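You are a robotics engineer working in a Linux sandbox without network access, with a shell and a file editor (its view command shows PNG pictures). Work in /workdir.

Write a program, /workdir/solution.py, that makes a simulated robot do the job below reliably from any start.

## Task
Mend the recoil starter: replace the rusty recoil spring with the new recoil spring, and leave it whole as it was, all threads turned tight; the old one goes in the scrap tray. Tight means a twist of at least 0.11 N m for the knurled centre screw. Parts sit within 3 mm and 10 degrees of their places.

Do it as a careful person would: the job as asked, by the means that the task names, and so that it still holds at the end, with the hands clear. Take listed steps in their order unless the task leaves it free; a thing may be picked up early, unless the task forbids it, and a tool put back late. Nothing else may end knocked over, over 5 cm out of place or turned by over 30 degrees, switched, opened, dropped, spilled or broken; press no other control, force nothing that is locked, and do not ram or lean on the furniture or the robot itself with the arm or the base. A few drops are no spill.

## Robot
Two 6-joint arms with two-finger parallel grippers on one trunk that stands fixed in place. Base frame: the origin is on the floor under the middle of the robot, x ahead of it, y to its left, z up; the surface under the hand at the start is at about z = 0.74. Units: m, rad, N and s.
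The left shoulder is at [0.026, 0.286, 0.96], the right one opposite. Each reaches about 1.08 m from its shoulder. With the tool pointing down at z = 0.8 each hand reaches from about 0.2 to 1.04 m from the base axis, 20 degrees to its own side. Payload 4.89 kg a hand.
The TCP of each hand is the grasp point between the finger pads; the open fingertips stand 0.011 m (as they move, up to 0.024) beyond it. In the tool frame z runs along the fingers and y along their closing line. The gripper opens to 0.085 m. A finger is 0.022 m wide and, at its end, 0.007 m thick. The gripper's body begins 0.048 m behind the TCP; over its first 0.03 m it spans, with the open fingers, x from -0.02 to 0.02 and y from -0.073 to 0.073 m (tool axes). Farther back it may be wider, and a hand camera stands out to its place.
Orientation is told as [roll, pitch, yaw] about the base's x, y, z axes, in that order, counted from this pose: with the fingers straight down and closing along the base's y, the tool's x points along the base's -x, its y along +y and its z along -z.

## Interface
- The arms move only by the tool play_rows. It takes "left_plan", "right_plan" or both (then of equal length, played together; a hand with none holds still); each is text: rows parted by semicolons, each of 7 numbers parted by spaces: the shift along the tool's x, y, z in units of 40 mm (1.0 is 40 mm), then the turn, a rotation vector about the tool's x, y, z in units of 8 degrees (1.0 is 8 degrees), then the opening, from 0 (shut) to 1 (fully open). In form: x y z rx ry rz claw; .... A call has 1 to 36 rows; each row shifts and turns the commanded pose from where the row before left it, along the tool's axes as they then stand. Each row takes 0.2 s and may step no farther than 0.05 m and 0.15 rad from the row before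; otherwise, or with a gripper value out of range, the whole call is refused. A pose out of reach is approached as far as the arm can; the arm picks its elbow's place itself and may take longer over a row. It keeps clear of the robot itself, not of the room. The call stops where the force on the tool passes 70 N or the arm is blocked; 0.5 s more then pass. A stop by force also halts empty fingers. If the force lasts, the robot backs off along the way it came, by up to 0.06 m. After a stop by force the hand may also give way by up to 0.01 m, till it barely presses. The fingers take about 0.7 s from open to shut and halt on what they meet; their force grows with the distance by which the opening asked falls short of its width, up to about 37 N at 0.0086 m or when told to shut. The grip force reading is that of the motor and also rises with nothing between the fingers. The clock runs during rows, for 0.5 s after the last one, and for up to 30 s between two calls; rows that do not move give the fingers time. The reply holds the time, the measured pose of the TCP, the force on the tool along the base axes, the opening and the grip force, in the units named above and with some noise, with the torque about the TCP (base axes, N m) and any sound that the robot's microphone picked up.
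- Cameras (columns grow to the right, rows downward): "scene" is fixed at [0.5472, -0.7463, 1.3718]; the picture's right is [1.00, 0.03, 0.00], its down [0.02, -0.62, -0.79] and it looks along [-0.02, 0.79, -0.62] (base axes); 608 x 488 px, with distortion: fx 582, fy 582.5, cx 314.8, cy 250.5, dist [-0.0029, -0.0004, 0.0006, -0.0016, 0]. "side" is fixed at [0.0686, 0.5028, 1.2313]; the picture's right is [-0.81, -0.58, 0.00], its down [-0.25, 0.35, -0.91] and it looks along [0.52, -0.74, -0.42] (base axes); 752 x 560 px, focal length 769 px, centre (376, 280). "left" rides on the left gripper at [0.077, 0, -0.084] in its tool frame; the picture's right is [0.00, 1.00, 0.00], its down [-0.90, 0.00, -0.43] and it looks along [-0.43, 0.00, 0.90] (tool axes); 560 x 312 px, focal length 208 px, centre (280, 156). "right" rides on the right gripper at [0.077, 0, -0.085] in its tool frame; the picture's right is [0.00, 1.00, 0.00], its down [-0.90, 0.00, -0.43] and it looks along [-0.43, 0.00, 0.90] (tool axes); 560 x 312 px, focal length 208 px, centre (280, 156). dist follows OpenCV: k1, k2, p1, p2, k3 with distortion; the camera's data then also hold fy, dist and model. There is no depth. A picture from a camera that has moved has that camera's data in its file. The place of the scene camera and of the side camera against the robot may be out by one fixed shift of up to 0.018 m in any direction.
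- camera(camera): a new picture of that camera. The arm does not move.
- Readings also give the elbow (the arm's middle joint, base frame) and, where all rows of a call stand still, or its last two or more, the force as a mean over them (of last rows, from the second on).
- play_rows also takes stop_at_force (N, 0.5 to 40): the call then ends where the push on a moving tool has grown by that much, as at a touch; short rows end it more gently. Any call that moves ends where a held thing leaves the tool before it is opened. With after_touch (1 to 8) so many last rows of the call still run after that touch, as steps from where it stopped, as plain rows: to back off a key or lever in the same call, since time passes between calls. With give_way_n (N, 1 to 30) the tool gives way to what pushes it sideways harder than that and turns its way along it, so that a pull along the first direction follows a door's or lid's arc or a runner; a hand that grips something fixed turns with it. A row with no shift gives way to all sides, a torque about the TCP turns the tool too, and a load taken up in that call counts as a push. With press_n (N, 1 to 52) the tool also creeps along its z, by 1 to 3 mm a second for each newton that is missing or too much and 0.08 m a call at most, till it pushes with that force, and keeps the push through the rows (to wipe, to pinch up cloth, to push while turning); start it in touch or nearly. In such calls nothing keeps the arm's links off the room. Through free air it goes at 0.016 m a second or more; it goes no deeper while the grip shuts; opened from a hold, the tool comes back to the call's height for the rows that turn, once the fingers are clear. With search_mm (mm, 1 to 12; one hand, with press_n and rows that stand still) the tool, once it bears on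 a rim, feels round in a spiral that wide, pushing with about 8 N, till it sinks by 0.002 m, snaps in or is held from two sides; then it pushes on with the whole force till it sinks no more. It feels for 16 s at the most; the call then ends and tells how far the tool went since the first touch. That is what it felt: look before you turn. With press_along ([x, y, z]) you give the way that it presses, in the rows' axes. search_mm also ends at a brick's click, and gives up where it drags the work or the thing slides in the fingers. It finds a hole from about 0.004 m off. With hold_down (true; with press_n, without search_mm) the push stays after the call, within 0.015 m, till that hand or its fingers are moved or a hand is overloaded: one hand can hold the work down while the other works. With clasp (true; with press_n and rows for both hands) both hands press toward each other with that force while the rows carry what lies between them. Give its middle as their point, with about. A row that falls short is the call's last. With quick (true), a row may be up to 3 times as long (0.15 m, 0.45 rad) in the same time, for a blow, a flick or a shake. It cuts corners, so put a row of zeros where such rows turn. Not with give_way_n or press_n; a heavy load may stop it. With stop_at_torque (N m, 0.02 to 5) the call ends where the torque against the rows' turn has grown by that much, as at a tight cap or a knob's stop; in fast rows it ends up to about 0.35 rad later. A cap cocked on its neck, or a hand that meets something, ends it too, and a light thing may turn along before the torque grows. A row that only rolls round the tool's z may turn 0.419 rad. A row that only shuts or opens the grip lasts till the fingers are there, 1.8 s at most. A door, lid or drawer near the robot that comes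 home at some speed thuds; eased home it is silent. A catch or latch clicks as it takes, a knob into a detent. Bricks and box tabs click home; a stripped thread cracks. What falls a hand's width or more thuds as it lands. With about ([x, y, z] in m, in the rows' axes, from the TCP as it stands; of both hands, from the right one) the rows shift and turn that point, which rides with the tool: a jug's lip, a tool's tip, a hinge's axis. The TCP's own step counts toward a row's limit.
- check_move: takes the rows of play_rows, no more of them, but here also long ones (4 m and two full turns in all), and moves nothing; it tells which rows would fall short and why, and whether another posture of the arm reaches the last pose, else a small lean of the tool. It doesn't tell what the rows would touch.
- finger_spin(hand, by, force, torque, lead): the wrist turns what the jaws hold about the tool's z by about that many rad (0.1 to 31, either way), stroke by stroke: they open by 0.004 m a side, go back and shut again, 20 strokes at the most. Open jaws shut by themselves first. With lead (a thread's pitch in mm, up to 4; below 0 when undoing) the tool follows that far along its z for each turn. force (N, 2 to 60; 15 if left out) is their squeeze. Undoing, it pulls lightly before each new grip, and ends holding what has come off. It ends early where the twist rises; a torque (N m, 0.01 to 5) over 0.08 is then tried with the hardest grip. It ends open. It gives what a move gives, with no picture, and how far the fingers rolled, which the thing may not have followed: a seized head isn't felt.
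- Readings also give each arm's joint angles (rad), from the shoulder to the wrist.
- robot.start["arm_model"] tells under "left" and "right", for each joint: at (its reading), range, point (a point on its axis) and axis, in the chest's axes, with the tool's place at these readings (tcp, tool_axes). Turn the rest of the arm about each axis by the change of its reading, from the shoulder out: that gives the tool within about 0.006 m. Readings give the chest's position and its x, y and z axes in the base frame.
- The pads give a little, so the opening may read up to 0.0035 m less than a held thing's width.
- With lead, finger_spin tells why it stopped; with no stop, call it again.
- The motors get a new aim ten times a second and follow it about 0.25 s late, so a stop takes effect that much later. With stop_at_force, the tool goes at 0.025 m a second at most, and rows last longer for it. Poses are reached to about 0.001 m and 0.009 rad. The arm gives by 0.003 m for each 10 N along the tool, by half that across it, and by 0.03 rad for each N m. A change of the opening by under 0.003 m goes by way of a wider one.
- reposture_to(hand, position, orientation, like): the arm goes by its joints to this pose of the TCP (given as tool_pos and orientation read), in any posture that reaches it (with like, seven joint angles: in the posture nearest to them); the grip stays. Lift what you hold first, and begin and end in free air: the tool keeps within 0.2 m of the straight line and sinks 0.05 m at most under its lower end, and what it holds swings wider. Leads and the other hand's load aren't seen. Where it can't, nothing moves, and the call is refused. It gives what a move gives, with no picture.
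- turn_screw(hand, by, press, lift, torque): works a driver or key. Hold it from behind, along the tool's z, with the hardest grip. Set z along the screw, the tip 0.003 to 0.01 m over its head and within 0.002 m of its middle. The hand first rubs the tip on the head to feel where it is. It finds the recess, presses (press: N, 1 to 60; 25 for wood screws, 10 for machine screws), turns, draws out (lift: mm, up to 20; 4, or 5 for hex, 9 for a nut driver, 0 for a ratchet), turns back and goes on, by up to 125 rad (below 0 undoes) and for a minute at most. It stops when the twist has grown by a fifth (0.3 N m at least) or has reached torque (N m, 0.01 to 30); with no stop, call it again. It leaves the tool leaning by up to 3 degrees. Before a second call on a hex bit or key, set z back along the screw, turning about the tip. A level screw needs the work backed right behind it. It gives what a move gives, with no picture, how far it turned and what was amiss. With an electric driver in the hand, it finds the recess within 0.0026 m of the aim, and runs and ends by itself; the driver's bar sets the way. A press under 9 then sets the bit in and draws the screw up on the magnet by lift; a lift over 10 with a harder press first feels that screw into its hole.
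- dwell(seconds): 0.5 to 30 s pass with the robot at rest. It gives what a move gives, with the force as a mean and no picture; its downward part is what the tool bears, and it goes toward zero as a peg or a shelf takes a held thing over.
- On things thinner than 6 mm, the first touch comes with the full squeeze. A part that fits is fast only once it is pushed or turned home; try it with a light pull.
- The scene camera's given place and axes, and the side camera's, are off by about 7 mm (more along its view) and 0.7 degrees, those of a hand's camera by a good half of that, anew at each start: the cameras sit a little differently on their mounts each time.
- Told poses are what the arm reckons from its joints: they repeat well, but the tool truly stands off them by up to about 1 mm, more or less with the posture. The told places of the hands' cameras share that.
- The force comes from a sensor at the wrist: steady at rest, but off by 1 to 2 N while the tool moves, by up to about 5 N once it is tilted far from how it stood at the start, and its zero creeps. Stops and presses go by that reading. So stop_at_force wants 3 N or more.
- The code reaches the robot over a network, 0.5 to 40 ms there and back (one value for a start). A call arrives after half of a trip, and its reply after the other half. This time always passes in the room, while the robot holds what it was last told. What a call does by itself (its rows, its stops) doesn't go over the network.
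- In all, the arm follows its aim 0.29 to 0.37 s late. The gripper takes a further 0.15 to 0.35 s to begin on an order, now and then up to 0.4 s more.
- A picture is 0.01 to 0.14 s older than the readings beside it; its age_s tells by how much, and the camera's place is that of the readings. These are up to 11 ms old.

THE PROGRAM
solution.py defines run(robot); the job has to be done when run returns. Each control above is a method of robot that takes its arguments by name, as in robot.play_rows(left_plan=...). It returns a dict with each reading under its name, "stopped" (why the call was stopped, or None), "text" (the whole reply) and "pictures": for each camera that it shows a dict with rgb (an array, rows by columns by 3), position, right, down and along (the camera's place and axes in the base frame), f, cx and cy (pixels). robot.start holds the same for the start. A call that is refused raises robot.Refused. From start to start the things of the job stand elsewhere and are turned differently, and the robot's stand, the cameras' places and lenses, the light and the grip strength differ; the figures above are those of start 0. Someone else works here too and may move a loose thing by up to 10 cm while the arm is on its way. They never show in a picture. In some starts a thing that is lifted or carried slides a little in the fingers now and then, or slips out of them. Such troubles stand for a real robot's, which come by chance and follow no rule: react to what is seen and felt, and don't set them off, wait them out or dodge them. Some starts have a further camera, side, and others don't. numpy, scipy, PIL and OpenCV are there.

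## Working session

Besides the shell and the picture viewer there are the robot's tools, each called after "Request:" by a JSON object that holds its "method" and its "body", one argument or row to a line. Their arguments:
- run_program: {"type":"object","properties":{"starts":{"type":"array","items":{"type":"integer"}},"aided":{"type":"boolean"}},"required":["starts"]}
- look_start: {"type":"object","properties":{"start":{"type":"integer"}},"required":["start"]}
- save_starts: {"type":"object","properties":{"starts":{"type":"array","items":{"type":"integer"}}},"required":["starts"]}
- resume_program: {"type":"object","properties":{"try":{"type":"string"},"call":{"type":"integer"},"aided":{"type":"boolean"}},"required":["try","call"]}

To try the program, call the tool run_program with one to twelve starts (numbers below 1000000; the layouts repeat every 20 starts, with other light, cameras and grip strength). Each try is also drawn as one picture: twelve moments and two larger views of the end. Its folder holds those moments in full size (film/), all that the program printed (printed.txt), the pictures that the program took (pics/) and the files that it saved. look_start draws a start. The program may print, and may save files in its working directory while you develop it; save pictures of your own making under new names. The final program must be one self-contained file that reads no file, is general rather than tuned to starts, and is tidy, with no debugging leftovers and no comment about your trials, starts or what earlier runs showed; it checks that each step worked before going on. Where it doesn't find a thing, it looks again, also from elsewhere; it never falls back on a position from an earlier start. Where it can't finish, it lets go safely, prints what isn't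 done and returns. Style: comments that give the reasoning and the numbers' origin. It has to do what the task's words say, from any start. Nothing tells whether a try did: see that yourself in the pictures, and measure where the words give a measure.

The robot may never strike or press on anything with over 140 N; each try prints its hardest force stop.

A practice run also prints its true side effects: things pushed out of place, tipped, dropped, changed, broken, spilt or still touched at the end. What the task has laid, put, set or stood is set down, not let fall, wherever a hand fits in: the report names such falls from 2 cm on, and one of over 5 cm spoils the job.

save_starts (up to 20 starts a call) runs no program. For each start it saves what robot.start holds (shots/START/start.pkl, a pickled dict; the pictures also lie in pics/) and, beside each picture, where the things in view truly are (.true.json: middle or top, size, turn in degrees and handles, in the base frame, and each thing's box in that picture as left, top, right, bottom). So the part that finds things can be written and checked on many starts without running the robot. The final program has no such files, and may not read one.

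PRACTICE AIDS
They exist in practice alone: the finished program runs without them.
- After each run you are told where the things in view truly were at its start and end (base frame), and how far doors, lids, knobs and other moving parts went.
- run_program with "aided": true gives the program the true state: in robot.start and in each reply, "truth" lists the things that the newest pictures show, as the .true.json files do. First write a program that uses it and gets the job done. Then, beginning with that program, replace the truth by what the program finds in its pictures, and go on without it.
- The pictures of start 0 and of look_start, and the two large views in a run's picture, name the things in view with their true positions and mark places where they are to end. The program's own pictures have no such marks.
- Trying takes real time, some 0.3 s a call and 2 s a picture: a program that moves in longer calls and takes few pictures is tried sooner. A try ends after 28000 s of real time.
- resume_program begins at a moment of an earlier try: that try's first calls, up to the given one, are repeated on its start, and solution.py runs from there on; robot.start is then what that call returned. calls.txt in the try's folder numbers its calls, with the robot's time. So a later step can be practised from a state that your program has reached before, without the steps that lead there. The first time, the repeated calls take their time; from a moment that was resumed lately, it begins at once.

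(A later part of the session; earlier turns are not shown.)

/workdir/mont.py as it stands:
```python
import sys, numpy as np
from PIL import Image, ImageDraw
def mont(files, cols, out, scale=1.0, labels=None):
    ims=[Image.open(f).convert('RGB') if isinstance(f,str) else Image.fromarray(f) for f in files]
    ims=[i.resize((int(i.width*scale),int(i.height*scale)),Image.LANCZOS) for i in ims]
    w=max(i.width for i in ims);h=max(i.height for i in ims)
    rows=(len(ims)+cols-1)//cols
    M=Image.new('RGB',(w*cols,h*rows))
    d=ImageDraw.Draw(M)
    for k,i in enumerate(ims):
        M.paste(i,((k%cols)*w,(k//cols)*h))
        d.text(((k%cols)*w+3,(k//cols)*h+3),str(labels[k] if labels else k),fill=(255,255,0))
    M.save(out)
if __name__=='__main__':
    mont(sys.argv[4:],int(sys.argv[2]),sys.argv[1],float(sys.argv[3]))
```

View /workdir/m.png

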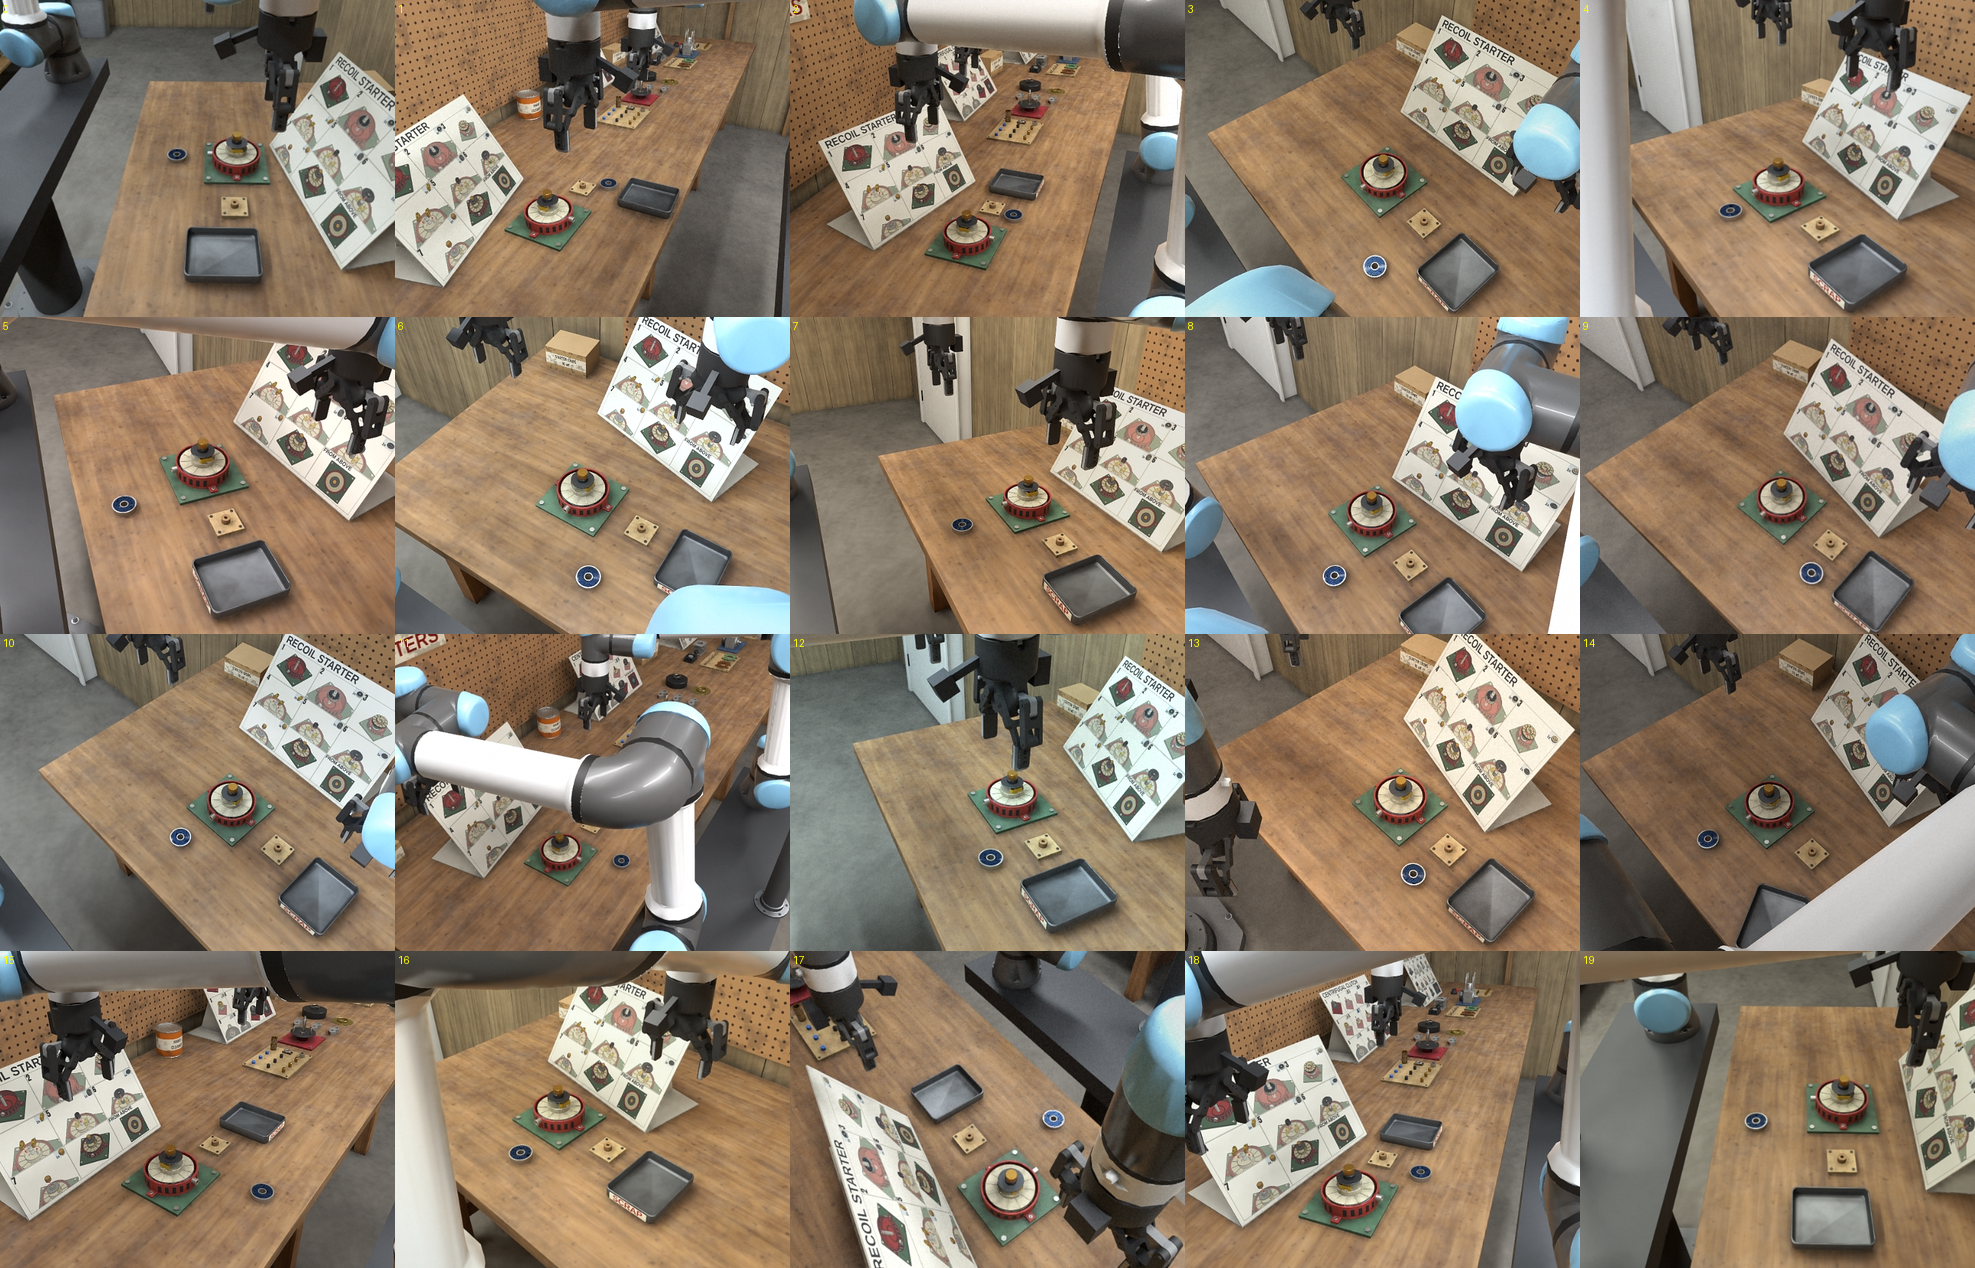

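```bash
cd /workdir; cat > lib0.py <<'E'
import math, pickle
import numpy as np, cv2
from scipy.spatial.transform import Rotation as Rot
DOWN=np.diag([-1.,1.,-1.])
def rz(a): return Rot.from_rotvec([0,0,a]).as_matrix()
def ori(yaw=0,pitch=0,roll=0): return Rot.from_euler('xyz',[roll,pitch,yaw]).as_matrix()@DOWN
class Arm:
    def __init__(s,robot,name):
        s.r=robot;s.n=name;s.last=robot.start;s.claw=min(1,robot.start[name+'_grip_width']/0.085);s.k=0
    @property
    def p(s): return np.array(s.last[s.n+'_tool_pos'])
    @property
    def R(s): return Rot.from_euler('xyz',s.last[s.n+'_orientation']).as_matrix()@DOWN
    @property
    def w(s): return s.last[s.n+'_grip_width']
    @property
    def F(s): return np.array(s.last[s.n+'_ft_force'])
    def rows(s,rows,**kw):
        for i in range(0,len(rows),36):
            t='; '.join(' '.join('%.5f'%v for v in r) for r in rows[i:i+36])
            s.last=s.r.play_rows(**{s.n+'_plan':t},**kw)
            if s.last['stopped']: break
        return s.last
    def go(s,p,R=None,step=0.04,rstep=0.13,tail=0,**kw):
        p0,R0=s.p,s.R
        R=R0 if R is None else R
        p=np.array(p,float)
        rv=Rot.from_matrix(R0.T@R).as_rotvec()
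        n=max(1,int(math.ceil(max(np.linalg.norm(p-p0)/step,np.linalg.norm(rv)/rstep))))
        rows=[]
        for i in range(n):
            Ri=R0@Rot.from_rotvec(rv*i/n).as_matrix()
            rows.append([*(Ri.T@(p-p0)/n/0.04),*(rv/n/math.radians(8)),s.claw])
        rows+=[[0]*6+[s.claw]]*tail
        return s.rows(rows,**kw)
    def grip(s,w):
        s.claw=min(1,max(0,w/0.085)); return s.rows([[0]*6+[s.claw]])
    def pic(s,name=None,cam=None):
        cam=cam or s.n
        r=s.r.camera(camera=cam); P=r['pictures'][cam]
        if name: pickle.dump({'pic':P,'p':s.p,'R':s.R,'w':s.w,'truth':r.get('truth')},open(name+'.pkl','wb'))
        return P
    def say(s,tag=''):
        L=s.last;n=s.n
        print(tag,'t',L['time_s'],'p',L[n+'_tool_pos'],'o',L[n+'_orientation'],'F',L[n+'_ft_force'],'T',L[n+'_torque'],'w',L[n+'_grip_width'],'g',L[n+'_finger_force'],'stop',L['stopped'])
    def aim(s,target,dist,yaw,elev):
        # camera looks at target from dist; elev = angle below horizontal
        R=ori(yaw,-(math.pi/2-elev-0.446))
        al=R@np.array([-0.4315,0,0.9021])
        cam=np.array(target)-al*dist
        return cam-R@np.array([0.077,0,-0.0845]),R
E
cat lib0.py > solution.py; cat >> solution.py <<'E'
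def run(robot):
    L=Arm(robot,'left');Rr=Arm(robot,'right')
    c=np.array([0.61,0.02,0.8])
    r=Rr.go([0.5,-0.45,1.1]); print(r['text']); print(r.keys(), r['pictures'].keys())
    L.go([0.55,0.02,1.05]);L.say()
    for i,(t,d,yaw,el) in enumerate([((0.85,0.0,0.93),0.19,0.22,0.7),((0.87,-0.12,0.93),0.19,0.22,0.7),((0.80,0.0,0.84),0.19,0.22,0.8),((0.83,-0.14,0.84),0.19,0.22,0.8)]):
        p,R=L.aim(t,d,yaw,el)
        print(p)
        L.go(p,R);L.say();L.pic('leaf%d'%i)
    L.go([0.6,0.02,1.05],ori());
    for i,(yaw) in enumerate([0,-0.8,-1.57,0.8,1.57]):
        L.go([0.61,0.02,0.865],ori(yaw));L.say();L.pic('top%d'%i)
    L.go([0.61,0.02,0.9],ori())
    L.go([0.61,-0.135,0.9],ori())
    L.go([0.61,-0.135,0.79],ori());L.pic('stand')
    L.go([0.61,-0.135,0.9],ori())
    L.go([0.454,0.042,0.9],ori())
    L.go([0.454,0.042,0.78],ori());L.pic('spring')
    L.go([0.454,0.042,0.95],ori())
E
```

```text
(no output)
```

Request:
{"method": "run_program", "body": {
  "starts": [0],
  "aided": true
}}

```text
start 0: the program ran to its end; ended at 40 s after 30 calls; force stops 0; side effects: none; picture: runs/002_start0/film.png
truly, at the start (base frame, m): new recoil spring middle [0.454, 0.042, 0.747], turned -13.0 degrees; rope reel middle [0.61, 0.02, 0.785], turned -90.0 degrees; yellow starter pawl middle [0.61, 0.002, 0.8], turned -90.0 degrees; yellow starter pawl middle [0.61, 0.038, 0.8], turned 90.0 degrees; friction coil middle [0.61, 0.02, 0.801], turned -90.0 degrees; cam plate middle [0.61, 0.02, 0.815], turned -90.0 degrees; knurled centre screw middle [0.61, 0.02, 0.823], turned -90.0 degrees; scrap tray top [0.57, -0.285, 0.744], turned 90.0 degrees; scrap tray middle [0.57, -0.285, 0.754], turned -90.0 degrees; starter leaflet middle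 [0.849, -0.085, 0.873], turned -77.0 degrees
truly, at the end (base frame, m): new recoil spring middle [0.454, 0.042, 0.747], turned -13.0 degrees; rope reel middle [0.61, 0.02, 0.785], turned -90.0 degrees; yellow starter pawl middle [0.61, 0.002, 0.8], turned -90.0 degrees; yellow starter pawl middle [0.61, 0.038, 0.8], turned 90.0 degrees; friction coil middle [0.61, 0.02, 0.801], turned -90.0 degrees; cam plate middle [0.61, 0.02, 0.815], turned -90.0 degrees; knurled centre screw middle [0.61, 0.02, 0.823], turned -90.0 degrees; scrap tray top [0.57, -0.285, 0.744], turned 90.0 degrees; scrap tray middle [0.57, -0.285, 0.754], turned -90.0 degrees; bronze pivot bush middle [0.64, -0.62, 0.757], turned -90.0 degrees; starter leaflet middle [0.849, -0.085, 0.873], turned -77.0 degrees; bronze pivot bush middle [0.64, -0.67, 0.757], turned -90.0 degrees; rubber damper middle [0.698, -0.62, 0.756], turned -90.0 degrees
[-0.06, -0.13, 0.01]
left_grip_width: 0.0852
left_finger_force: 0.0
left_joint angles: [0.248, 0.084, 0.0, 1.571, 1.655, 1.571, 0.248]
left_elbow: [0.0932, 0.4042, 1.384]
right_tool_pos: [0.5, -0.4502, 1.1005]
right_orientation: [0.003, -0.003, 0.0]
right_ft_force: [-0.1, -0.2, 0.2]
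right_torque: [0.06, 0.0, -0.01]
right_grip_width: 0.0852
right_finger_force: 0.1
right_joint angles: [-0.379, -0.168, 0.0, 1.833, 1.667, 1.567, -0.38]
right_elbow: [-0.0031, -0.3871, 1.3791]
right joints allow a turn about the tool's z of: [3.316, -2.618]
chest position: [0.0002, 0.0, 0.96]
chest axes: [[1.0, -0.0001, 0.0], [0.0001, 1.0, 0.0], [0.0, 0.0, 1.0]]
dict_keys(['stopped', 'text', 'time_s', 'left_tool_pos', 'left_orientation', 'left_ft_force', 'left_torque', 'left_grip_width', 'left_finger_force', 'left_joint angles', 'left_elbow', 'right_tool_pos', 'right_orientation', 'right_ft_force', 'right_torque', 'right_grip_width', 'right_finger_force', 'right_joint angles', 'right_elbow', "right joints allow a turn about the tool's z of", 'chest position', 'chest axes', 'truth', 'pictures']) dict_keys([])
 t 4.4 p [0.5495, 0.0208, 1.0505] o [0.0, 0.0, 0.0] F [-0.7, 0.2, -0.5] T [-0.04, -0.08, 0.0] w 0.0852 g 0.1 stop None
[ 0.8106166  -0.00880689  1.00712116]
 t 6.4 p [0.8109, -0.0083, 1.0073] o [0.0, -0.417, 0.218] F [1.1, 0.5, 0.2] T [-0.09, 0.13, -0.02] w 0.0852 g 0.1 stop None
[ 0.8306166  -0.12880689  1.00712116]
 t 7.9 p [0.8305, -0.1295, 1.0068] o [-0.002, -0.431, 0.222] F [1.0, 0.0, 0.7] T [-0.04, 0.17, 0.01] w 0.0852 g 0.1 stop None
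[ 0.76832705 -0.00708269  0.92076476]
 t 9.5 p [0.7685, -0.0069, 0.9205] o [0.002, -0.33, 0.218] F [0.7, -0.3, 1.2] T [0.01, 0.14, 0.03] w 0.0852 g 0.0 stop None
[ 0.79832705 -0.14708269  0.92076476]
 t 11.0 p [0.7981, -0.1472, 0.9202] o [0.0, -0.321, 0.221] F [1.2, 0.2, 0.2] T [-0.05, 0.19, -0.01] w 0.0852 g 0.1 stop None
 t 15.8 p [0.6094, 0.0201, 0.8656] o [0.0, -0.002, 0.0] F [-0.5, 0.2, 0.4] T [-0.04, -0.06, 0.0] w 0.0852 g 0.0 stop None
 t 17.8 p [0.6099, 0.0202, 0.8648] o [-0.002, 0.002, -0.799] F [-0.4, 0.1, -0.2] T [-0.02, -0.05, 0.01] w 0.0852 g 0.1 stop None
 t 19.7 p [0.6099, 0.0202, 0.8649] o [-0.003, 0.0, -1.571] F [-0.5, 0.5, 0.2] T [-0.09, -0.07, 0.01] w 0.0852 g 0.0 stop None
 t 24.1 p [0.6101, 0.0202, 0.8643] o [0.0, -0.002, 0.801] F [-0.6, 0.0, 0.3] T [-0.01, -0.08, 0.0] w 0.0852 g 0.0 stop None
 t 26.0 p [0.6103, 0.0203, 0.8649] o [-0.002, -0.002, 1.567] F [0.0, 0.1, -0.3] T [-0.03, 0.01, 0.0] w 0.0852 g 0.2 stop None
```

```bash
cd /workdir; ls -R runs/002_start0 | head -80; cat runs/002_start0/calls.txt | head -10; head -30 runs/002_start0/printed.txt; cat > pk.py <<'E'
import pickle,sys
from mont import mont
def show(files,cols,scale,out='m.png',crop=None):
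    ims=[pickle.load(open(f,'rb'))['pic']['rgb'] for f in files]
    if crop: ims=[i[crop[1]:crop[3],crop[0]:crop[2]] for i in ims]
    mont(ims,cols,out,scale,[f.split('/')[-1] for f in files])
E
python3 -c "
from pk import *
show([f'runs/002_start0/leaf{i}.pkl' for i in range(4)],2,1.8)
show([f'runs/002_start0/top{i}.pkl' for i in range(5)]+['runs/002_start0/stand.pkl','runs/002_start0/spring.pkl'],3,2.5,'m2.png',(160,0,400,250))
"
```

```text
runs/002_start0:
calls.txt
film
film.png
leaf0.pkl
leaf1.pkl
leaf2.pkl
leaf3.pkl
pics
printed.txt
solution.py
spring.pkl
stand.pkl
top0.pkl
top1.pkl
top2.pkl
top3.pkl
top4.pkl

runs/002_start0/film:
00_0s.png
01_6s.png
02_6s.png
03_14s.png
04_20s.png
05_20s.png
06_26s.png
07_26s.png
08_32s.png
09_37s.png
10_37s.png
11_40s.png

runs/002_start0/pics:
000_left.json
000_left.png
000_right.json
000_right.png
000_scene.json
000_scene.png
000_side.json
000_side.png
005_left.json
005_left.png
007_left.json
007_left.png
009_left.json
009_left.png
011_left.json
011_left.png
015_left.json
015_left.png
017_left.json
017_left.png
020_left.json
020_left.png
022_left.json
022_left.png
025_left.json
025_left.png
030_left.json
030_left.png
035_left.json
035_left.png
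1 2.1 s play_rows
2 4.4 s play_rows
3 6.4 s play_rows
4 6.4 s camera
5 7.9 s play_rows
6 7.9 s camera
7 9.5 s play_rows
8 9.6 s camera
9 11.0 s play_rows
10 11.0 s camera
time_s: 2.1
left_tool_pos: [0.5371, 0.161, 1.1088]
left_orientation: [0.0, 0.0, 0.0]
left_ft_force: [-0.8, 0.4, -0.1]
left_torque: [-0.06, -0.13, 0.01]
left_grip_width: 0.0852
left_finger_force: 0.0
left_joint angles: [0.248, 0.084, 0.0, 1.571, 1.655, 1.571, 0.248]
left_elbow: [0.0932, 0.4042, 1.384]
right_tool_pos: [0.5, -0.4502, 1.1005]
right_orientation: [0.003, -0.003, 0.0]
right_ft_force: [-0.1, -0.2, 0.2]
right_torque: [0.06, 0.0, -0.01]
right_grip_width: 0.0852
right_finger_force: 0.1
right_joint angles: [-0.379, -0.168, 0.0, 1.833, 1.667, 1.567, -0.38]
right_elbow: [-0.0031, -0.3871, 1.3791]
right joints allow a turn about the tool's z of: [3.316, -2.618]
chest position: [0.0002, 0.0, 0.96]
chest axes: [[1.0, -0.0001, 0.0], [0.0001, 1.0, 0.0], [0.0, 0.0, 1.0]]
dict_keys(['stopped', 'text', 'time_s', 'left_tool_pos', 'left_orientation', 'left_ft_force', 'left_torque', 'left_grip_width', 'left_finger_force', 'left_joint angles', 'left_elbow', 'right_tool_pos', 'right_orientation', 'right_ft_force', 'right_torque', 'right_grip_width', 'right_finger_force', 'right_joint angles', 'right_elbow', "right joints allow a turn about the tool's z of", 'chest position', 'chest axes', 'truth', 'pictures']) dict_keys([])
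 t 4.4 p [0.5495, 0.0208, 1.0505] o [0.0, 0.0, 0.0] F [-0.7, 0.2, -0.5] T [-0.04, -0.08, 0.0] w 0.0852 g 0.1 stop None
[ 0.8106166  -0.00880689  1.00712116]
 t 6.4 p [0.8109, -0.0083, 1.0073] o [0.0, -0.417, 0.218] F [1.1, 0.5, 0.2] T [-0.09, 0.13, -0.02] w 0.0852 g 0.1 stop None
[ 0.8306166  -0.12880689  1.00712116]
 t 7.9 p [0.8305, -0.1295, 1.0068] o [-0.002, -0.431, 0.222] F [1.0, 0.0, 0.7] T [-0.04, 0.17, 0.01] w 0.0852 g 0.1 stop None
[ 0.76832705 -0.00708269  0.92076476]
 t 9.5 p [0.7685, -0.0069, 0.9205] o [0.002, -0.33, 0.218] F [0.7, -0.3, 1.2] T [0.01, 0.14, 0.03] w 0.0852 g 0.0 stop None
[ 0.79832705 -0.14708269  0.92076476]
 t 11.0 p [0.7981, -0.1472, 0.9202] o [0.0, -0.321, 0.221] F [1.2, 0.2, 0.2] T [-0.05, 0.19, -0.01] w 0.0852 g 0.1 stop None
```

View /workdir/m.png

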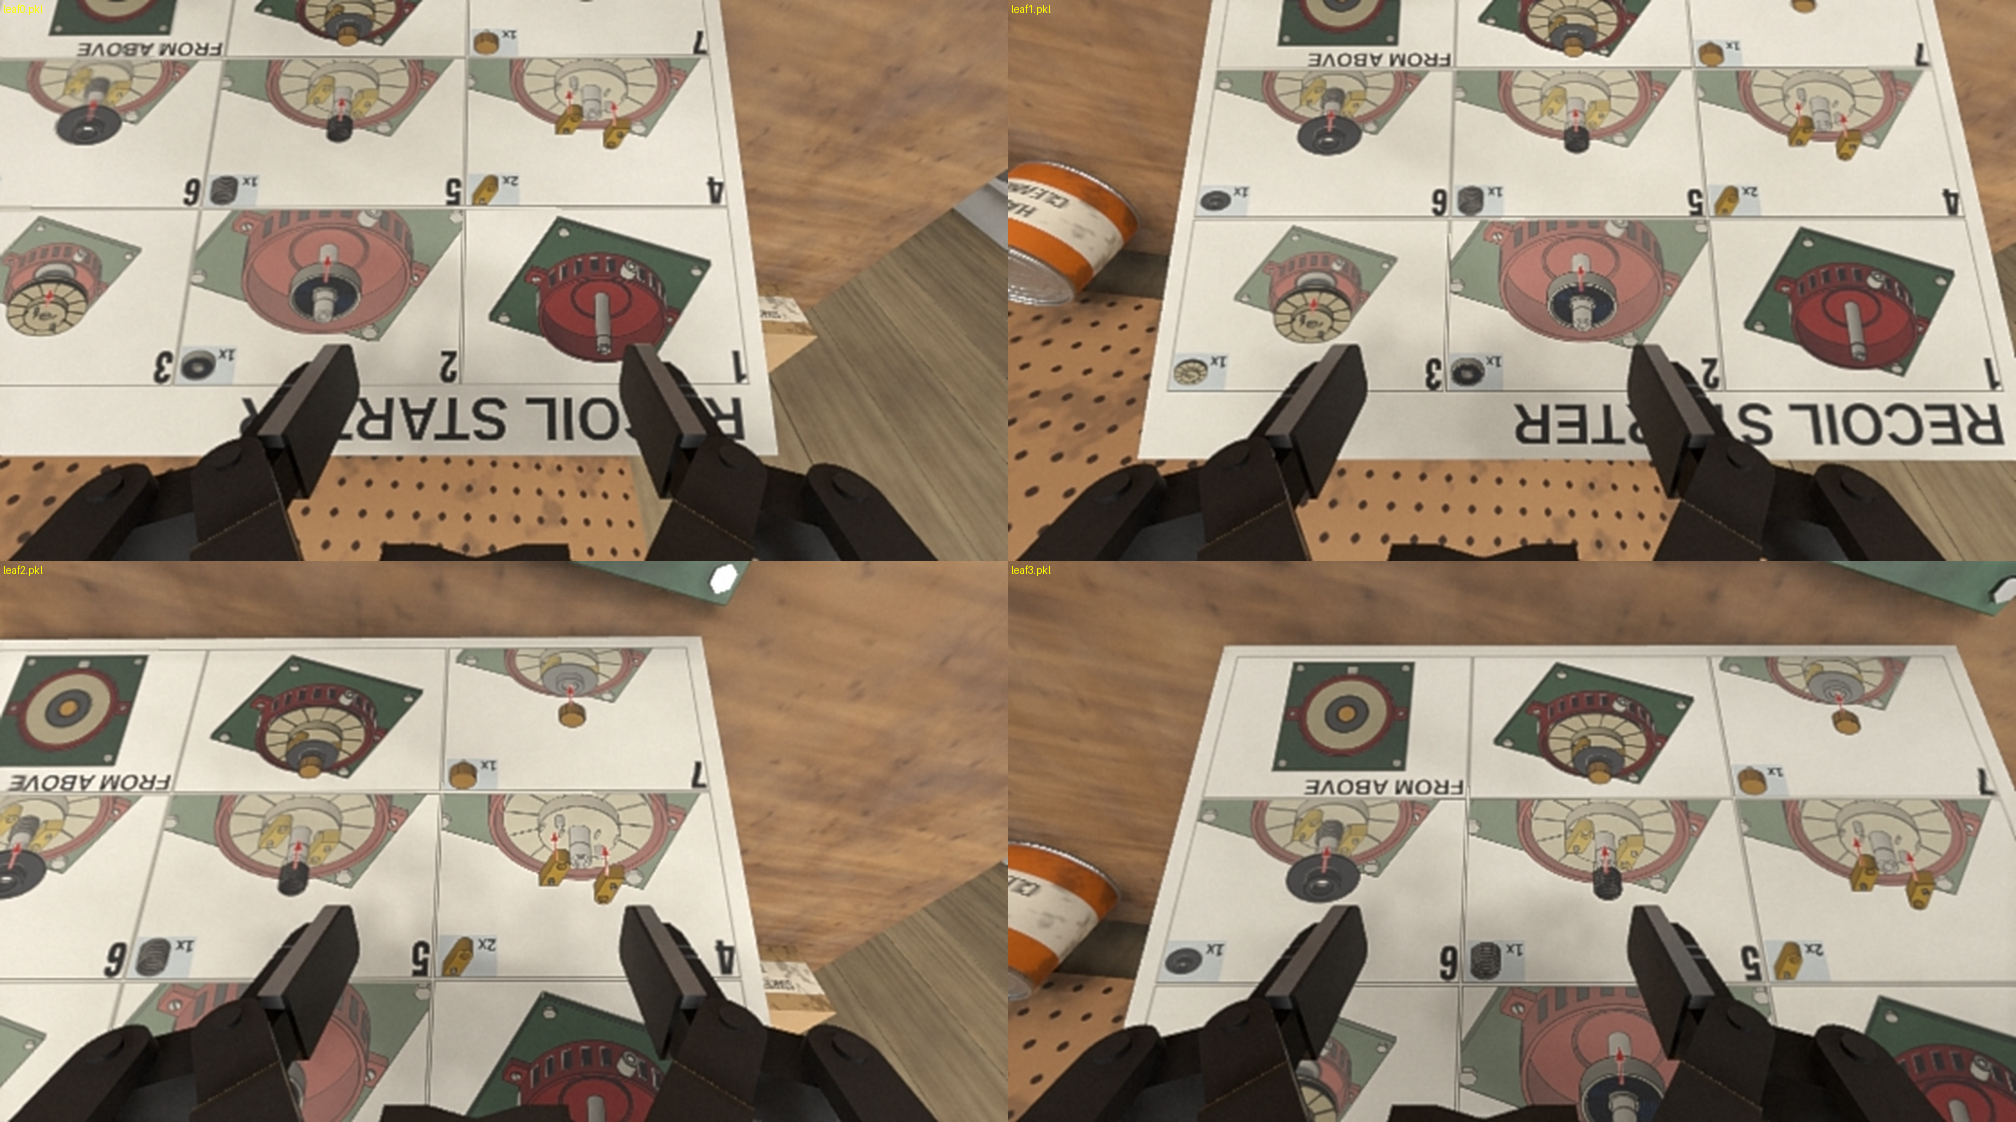

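View /workdir/m2.png

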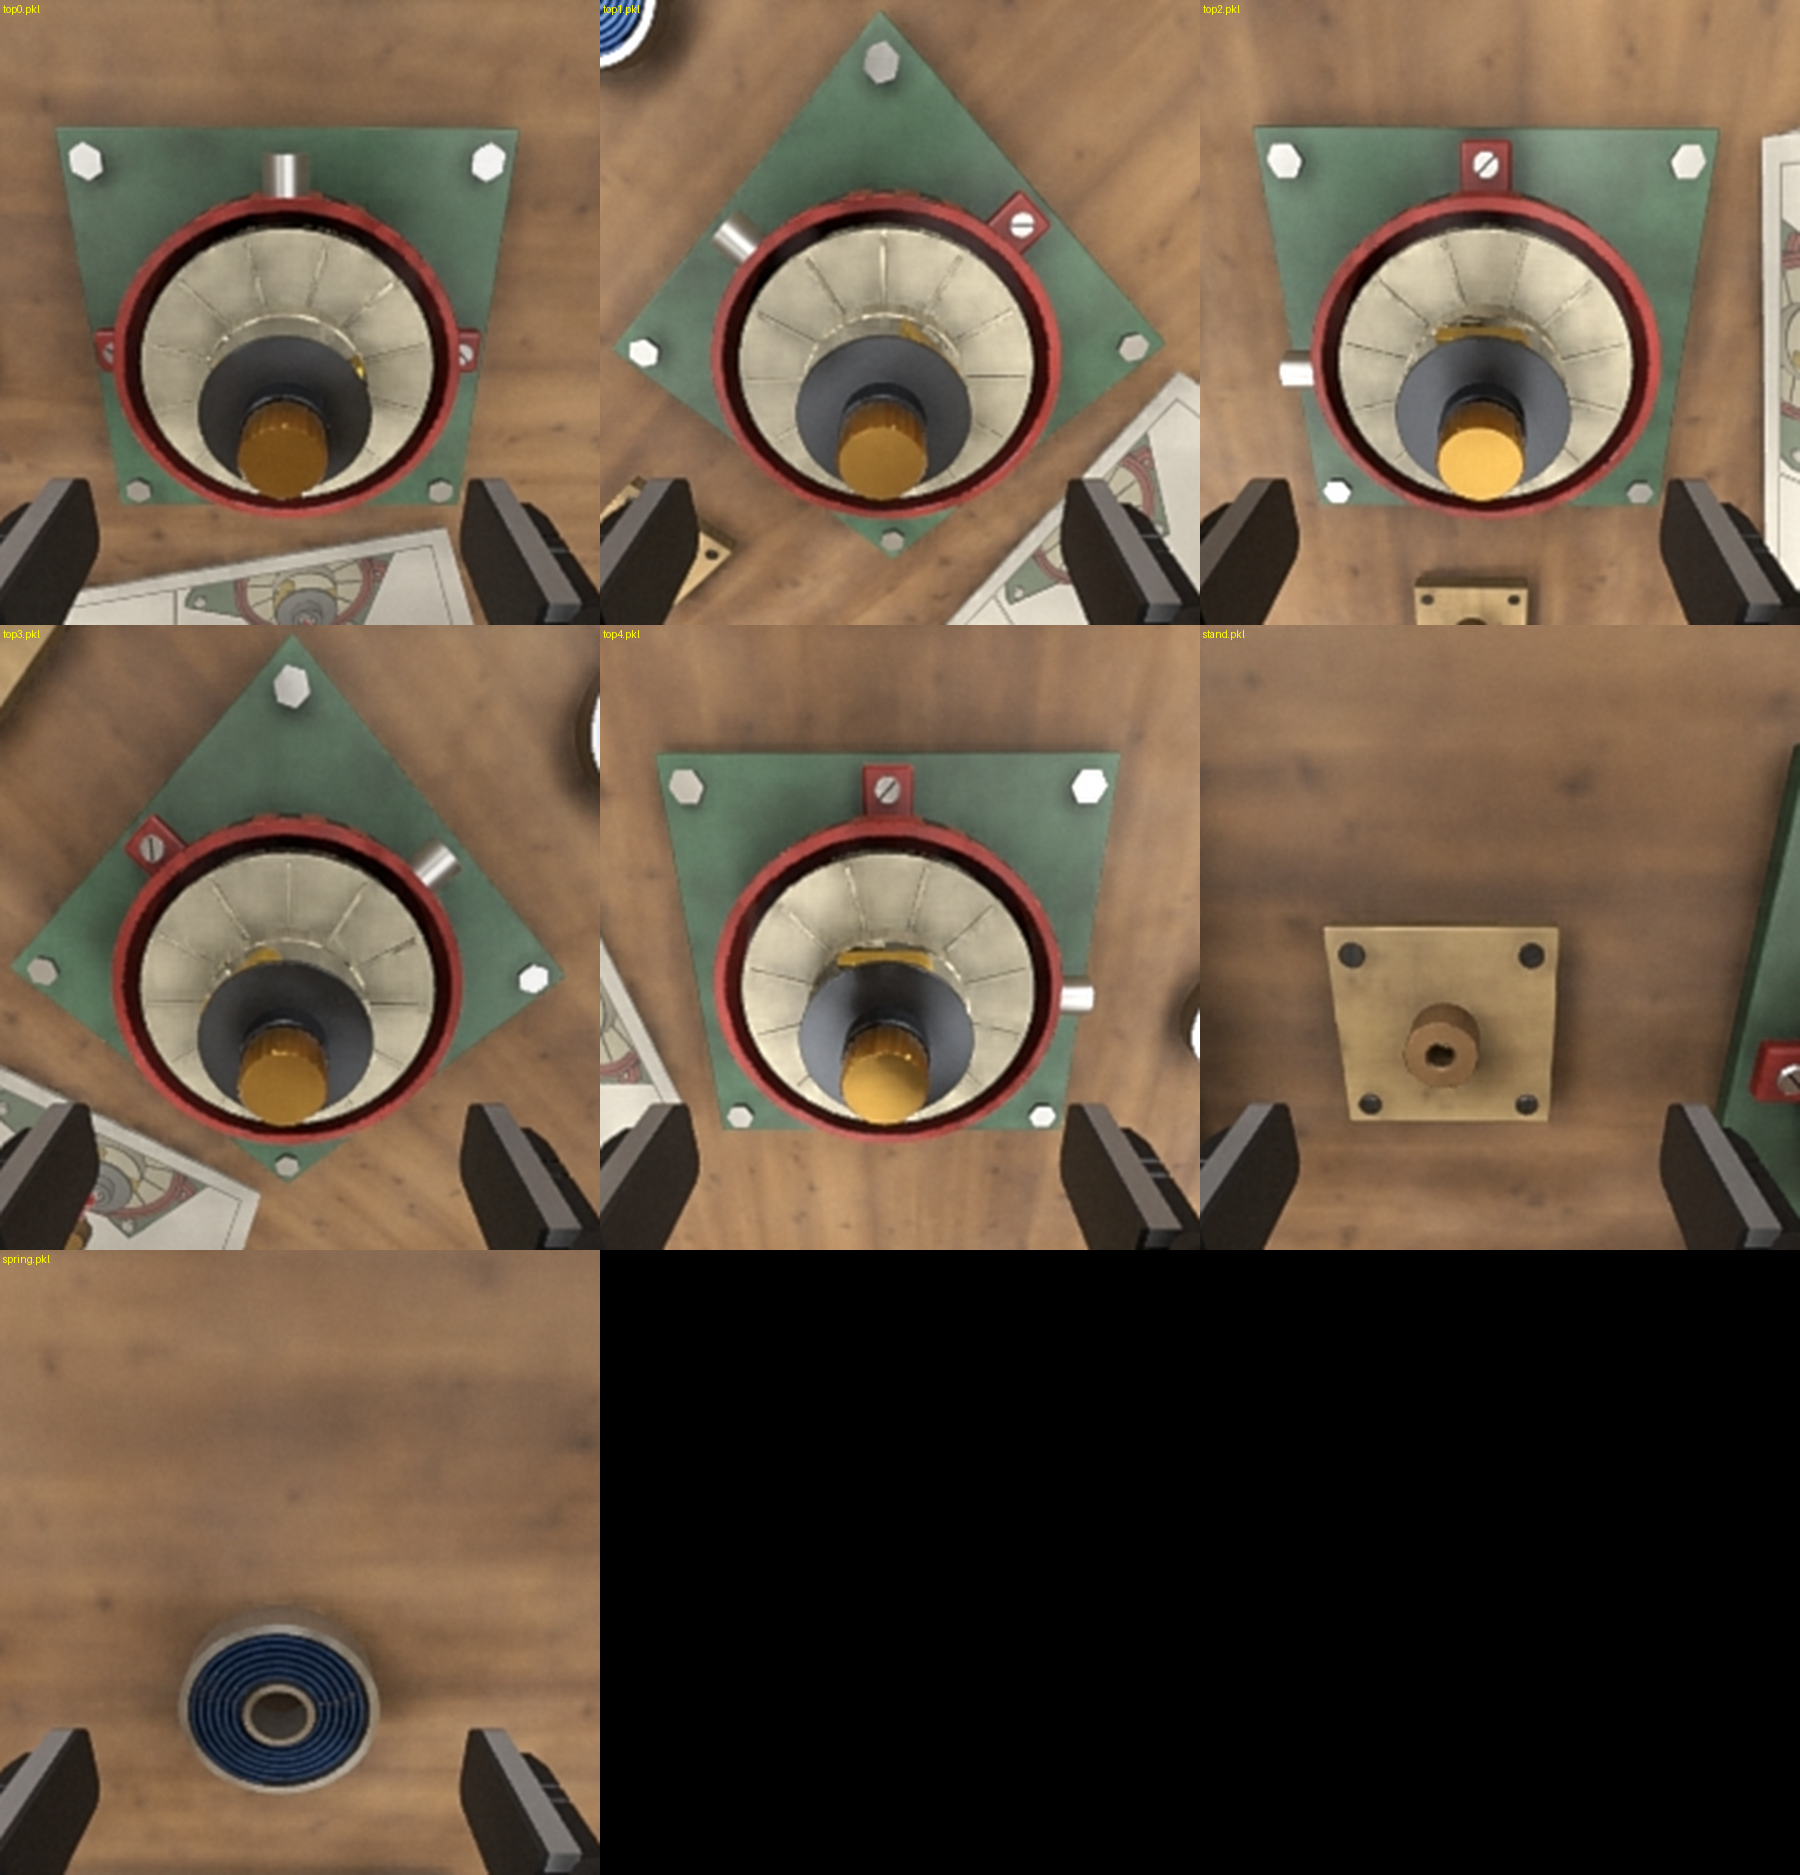

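```bash
cd /workdir; cat lib0.py > solution.py; cat >> solution.py <<'E'
def run(robot):
    L=Arm(robot,'left');Rr=Arm(robot,'right')
    r=Rr.go([0.5,-0.45,1.1])
    L.go([0.55,0.02,1.05]);L.say()
    L.go([0.61,0.02,0.88]);L.grip(0.04)
    L.go([0.61,0.02,0.84],step=0.01,stop_at_force=5);L.say();L.pic('pre')
    L.grip(0.0);L.say('shut');L.pic('shut')
    L.grip(0.034);L.say()
    r=robot.finger_spin(hand='left',by=-3.0,force=30,lead=-1.0,torque=0.5);L.last=r;print(r['text']);L.pic('s1')
    print([t for t in robot.camera(camera='left')['truth'] if 'screw' in t['name']])
E
```

```text
(no output)
```

Request:
{"method": "run_program", "body": {
  "starts": [0],
  "aided": true
}}

```text
start 0: the program ran to its end; ended at 36 s after 12 calls; force stops 0; side effects: none; picture: runs/003_start0/film.png
truly, at the start (base frame, m): new recoil spring middle [0.454, 0.042, 0.747], turned -13.0 degrees; rope reel middle [0.61, 0.02, 0.785], turned -90.0 degrees; yellow starter pawl middle [0.61, 0.002, 0.8], turned -90.0 degrees; yellow starter pawl middle [0.61, 0.038, 0.8], turned 90.0 degrees; friction coil middle [0.61, 0.02, 0.801], turned -90.0 degrees; cam plate middle [0.61, 0.02, 0.815], turned -90.0 degrees; knurled centre screw middle [0.61, 0.02, 0.823], turned -90.0 degrees; scrap tray top [0.57, -0.285, 0.744], turned 90.0 degrees; scrap tray middle [0.57, -0.285, 0.754], turned -90.0 degrees; starter leaflet middle [0.849, -0.085, 0.873], turned -77.0 degrees
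truly, at the end (base frame, m): new recoil spring middle [0.454, 0.042, 0.747], turned -13.0 degrees; rope reel middle [0.61, 0.02, 0.785], turned -90.0 degrees; yellow starter pawl middle [0.61, 0.001, 0.8], turned -90.0 degrees; yellow starter pawl middle [0.61, 0.038, 0.8], turned 90.0 degrees; friction coil middle [0.61, 0.02, 0.801], turned -90.0 degrees; cam plate middle [0.61, 0.02, 0.815], turned 74.0 degrees; knurled centre screw middle [0.61, 0.02, 0.823], turned -90.0 degrees; scrap tray top [0.57, -0.285, 0.744], turned 90.0 degrees; starter leaflet middle [0.849, -0.085, 0.873], turned -77.0 degrees; scrap tray middle [0.57, -0.285, 0.754], turned -90.0 degrees; bronze pivot bush middle [0.64, -0.62, 0.757], turned -90.0 degrees; bronze pivot bush middle [0.64, -0.67, 0.757], turned -90.0 degrees; rubber damper middle [0.698, -0.62, 0.756], turned -90.0 degrees
 t 4.4 p [0.5495, 0.0208, 1.0505] o [0.0, 0.0, 0.0] F [-0.7, 0.2, -0.5] T [-0.04, -0.08, 0.0] w 0.0852 g 0.1 stop None
 t 10.5 p [0.61, 0.0198, 0.8403] o [0.0, 0.0, 0.0] F [-0.4, 0.1, 0.3] T [-0.03, -0.08, 0.0] w 0.0405 g 0.0 stop None
shut t 11.8 p [0.6101, 0.0199, 0.8405] o [0.0, 0.0, 0.0] F [-0.6, 0.2, 0.7] T [0.01, -0.08, -0.01] w 0.026 g 37.0 stop None
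 t 13.1 p [0.6101, 0.0199, 0.8405] o [0.0, 0.0, 0.0] F [0.1, 0.4, 0.1] T [-0.08, 0.01, 0.0] w 0.034 g 0.1 stop None
time_s: 35.9
left_tool_pos: [0.6091, 0.0194, 0.8411]
left_orientation: [0.004, -0.004, 0.904]
left_ft_force: [-0.1, -0.2, -0.1]
left_mean force: [-0.35, -0.05, 0.16]
left_torque: [0.03, -0.02, 0.0]
left_grip_width: 0.0393
left_finger_force: 0.0
left_joint angles: [0.433, 0.614, 0.0, 1.564, 2.176, 1.574, 1.337]
left_elbow: [0.2801, 0.3109, 1.307]
right_tool_pos: [0.5005, -0.4499, 1.1003]
right_orientation: [0.0, 0.0, 0.0]
right_ft_force: [-0.2, 0.1, 0.5]
right_mean force: [-0.14, -0.25, 0.26]
right_torque: [-0.03, -0.02, 0.01]
right_grip_width: 0.0852
right_finger_force: 0.1
right_joint angles: [-0.377, -0.164, 0.0, 1.831, 1.665, 1.571, -0.377]
right_elbow: [-0.0019, -0.3878, 1.3788]
chest position: [0.0002, 0.0, 0.96]
chest axes: [[1.0, 0.0, 0.0], [0.0, 1.0, 0.0], [0.0, 0.0, 1.0]]
fingers rolled: -3.002
strokes: 3
[{'name': 'knurled centre screw', 'centre': [0.61, 0.02, 0.823], 'size': [0.024, 0.024, 0.026], 'yaw': -90.0, 'tilt': 0, 'foot_top_z': [0.81, 0.836]}]
```

```bash
cd /workdir; python3 -c "
import pickle,cv2,numpy as np
from mont import mont
g=lambda i:pickle.load(open(f'runs/002_start0/leaf{i}.pkl','rb'))['pic']['rgb']
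c=[g(0)[110:215,270:410],g(0)[110:215,110:250],g(1)[110:215,100:240],g(3)[120:225,400:540],g(2)[120:225,240:380],g(2)[120:225,100:240],g(3)[120:225,110:250],g(3)[40:145,390:530],g(1)[110:215,250:390]]
mont([np.ascontiguousarray(i[::-1,::-1]) for i in c],3,'m.png',4.5)
"
```

```text
(no output)
```

View /workdir/m.png

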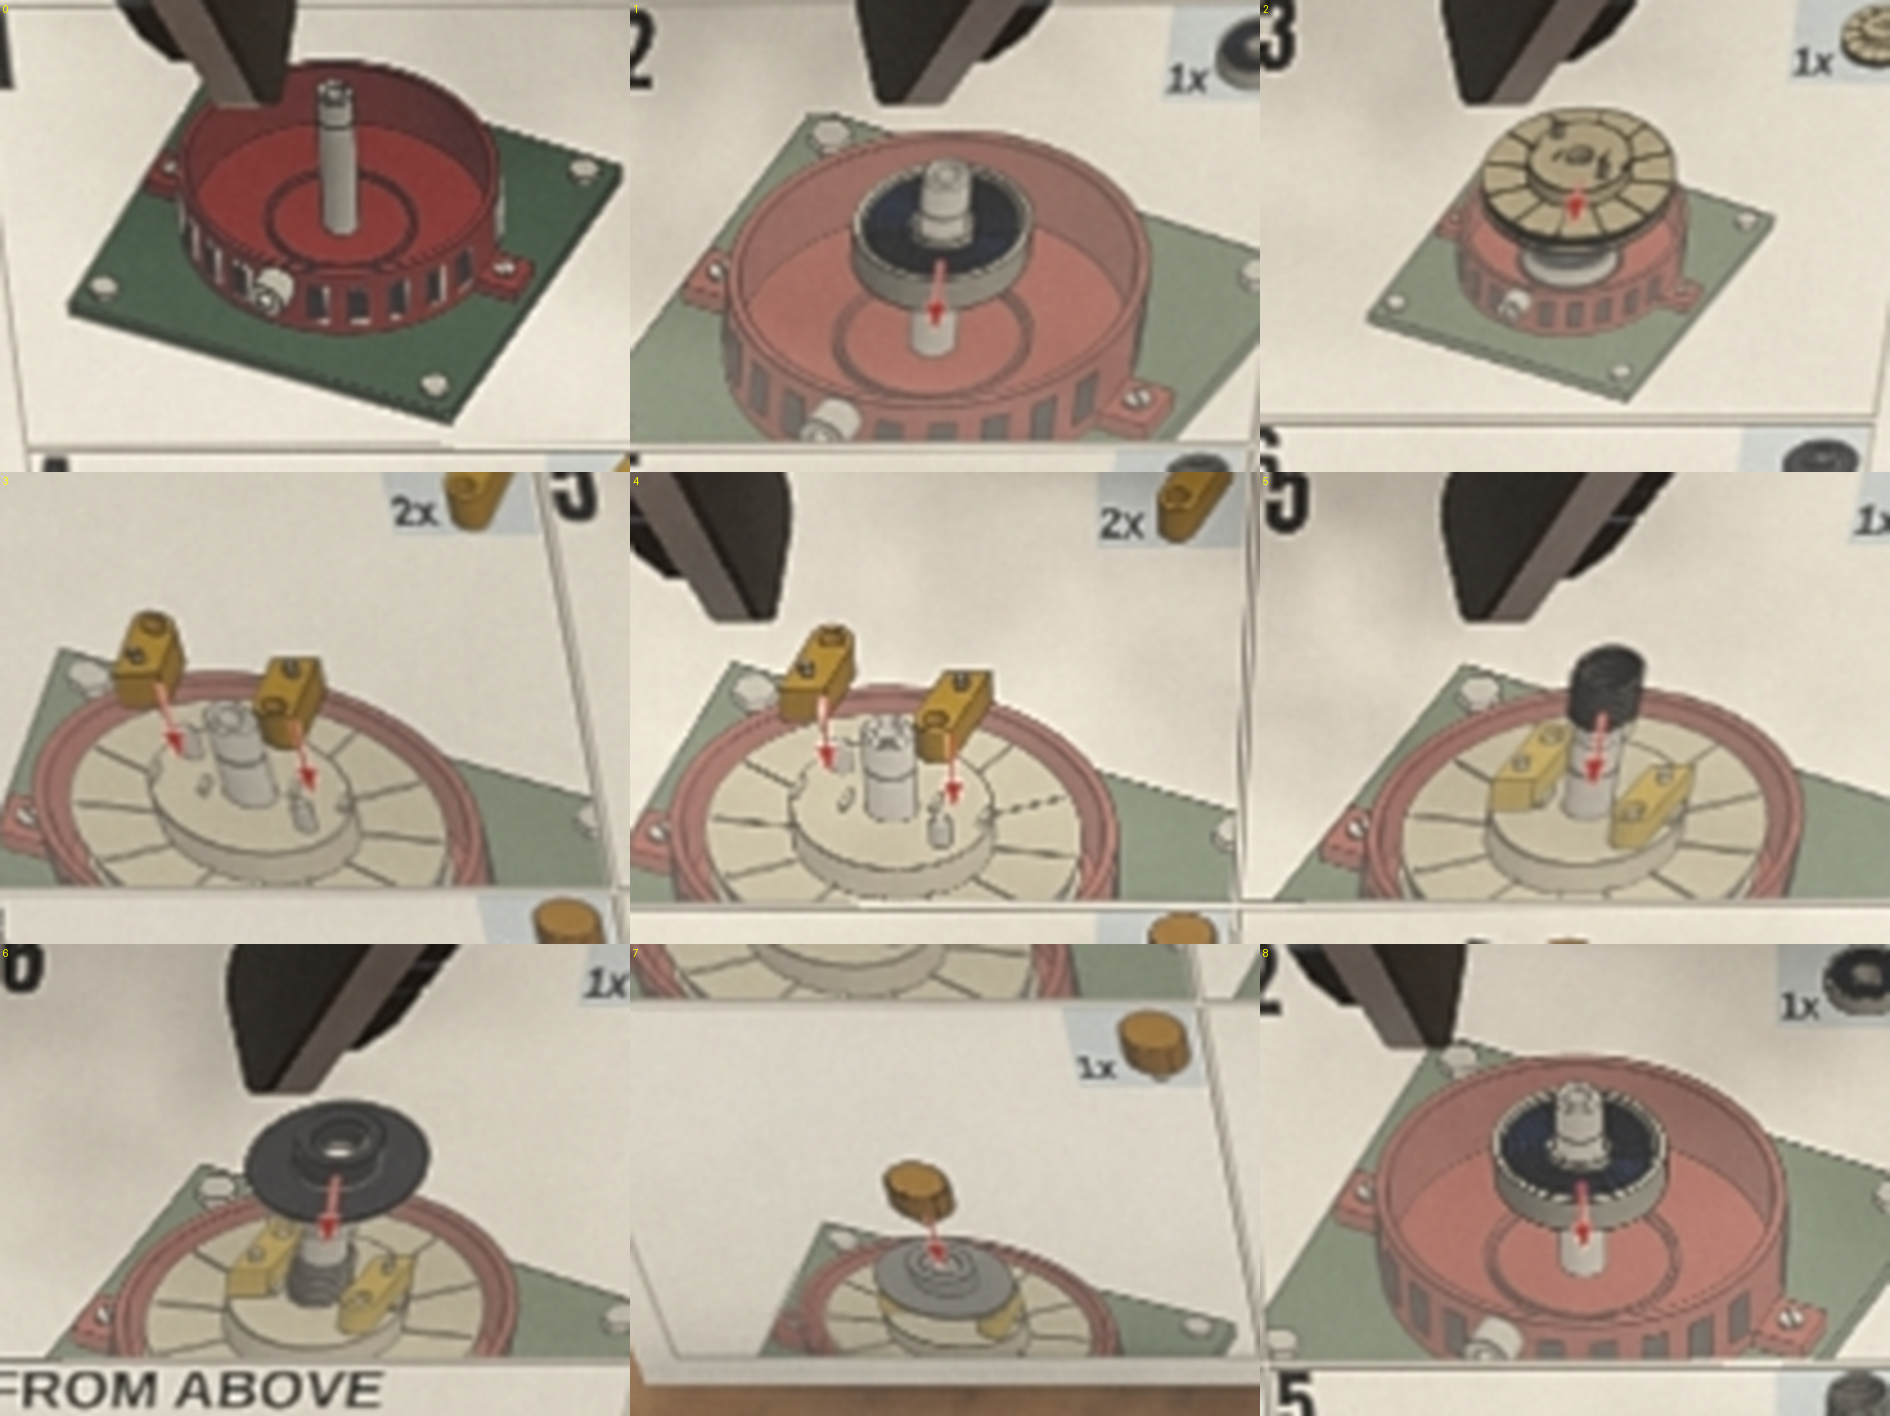

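```bash
cd /workdir; cat >> lib0.py <<'E'
def tr(robot,*names):
    T=robot.camera(camera='left')['truth']
    for t in T:
        if any(n in t['name'] for n in names): print('   ',{k:v for k,v in t.items() if k!='box'})
def brief(r,n='left'):
    print(' | '.join(l for l in r['text'].split('\n') if not l.startswith(('right' if n=='left' else 'left','chest')) and 'elbow' not in l))
E
cat lib0.py > solution.py; cat >> solution.py <<'E'
def run(robot):
    L=Arm(robot,'left');Rr=Arm(robot,'right')
    r=Rr.go([0.5,-0.45,1.1])
    L.go([0.55,0.02,1.05]);L.say()
    L.go([0.61,0.02,0.88]);L.grip(0.04)
    L.go([0.61,0.02,0.8475],step=0.01,stop_at_force=5);L.say();L.pic('pre')
    L.grip(0.0);L.say('shut');L.pic('shut')
    L.grip(0.034);L.say()
    for i in range(4):
        r=robot.finger_spin(hand='left',by=-6.3,force=30,lead=-1.0,torque=0.5);L.last=r;brief(r);L.pic('s%d'%i)
        tr(robot,'screw','cam')
        if L.w<0.028: break
E
```

```text
(no output)
```

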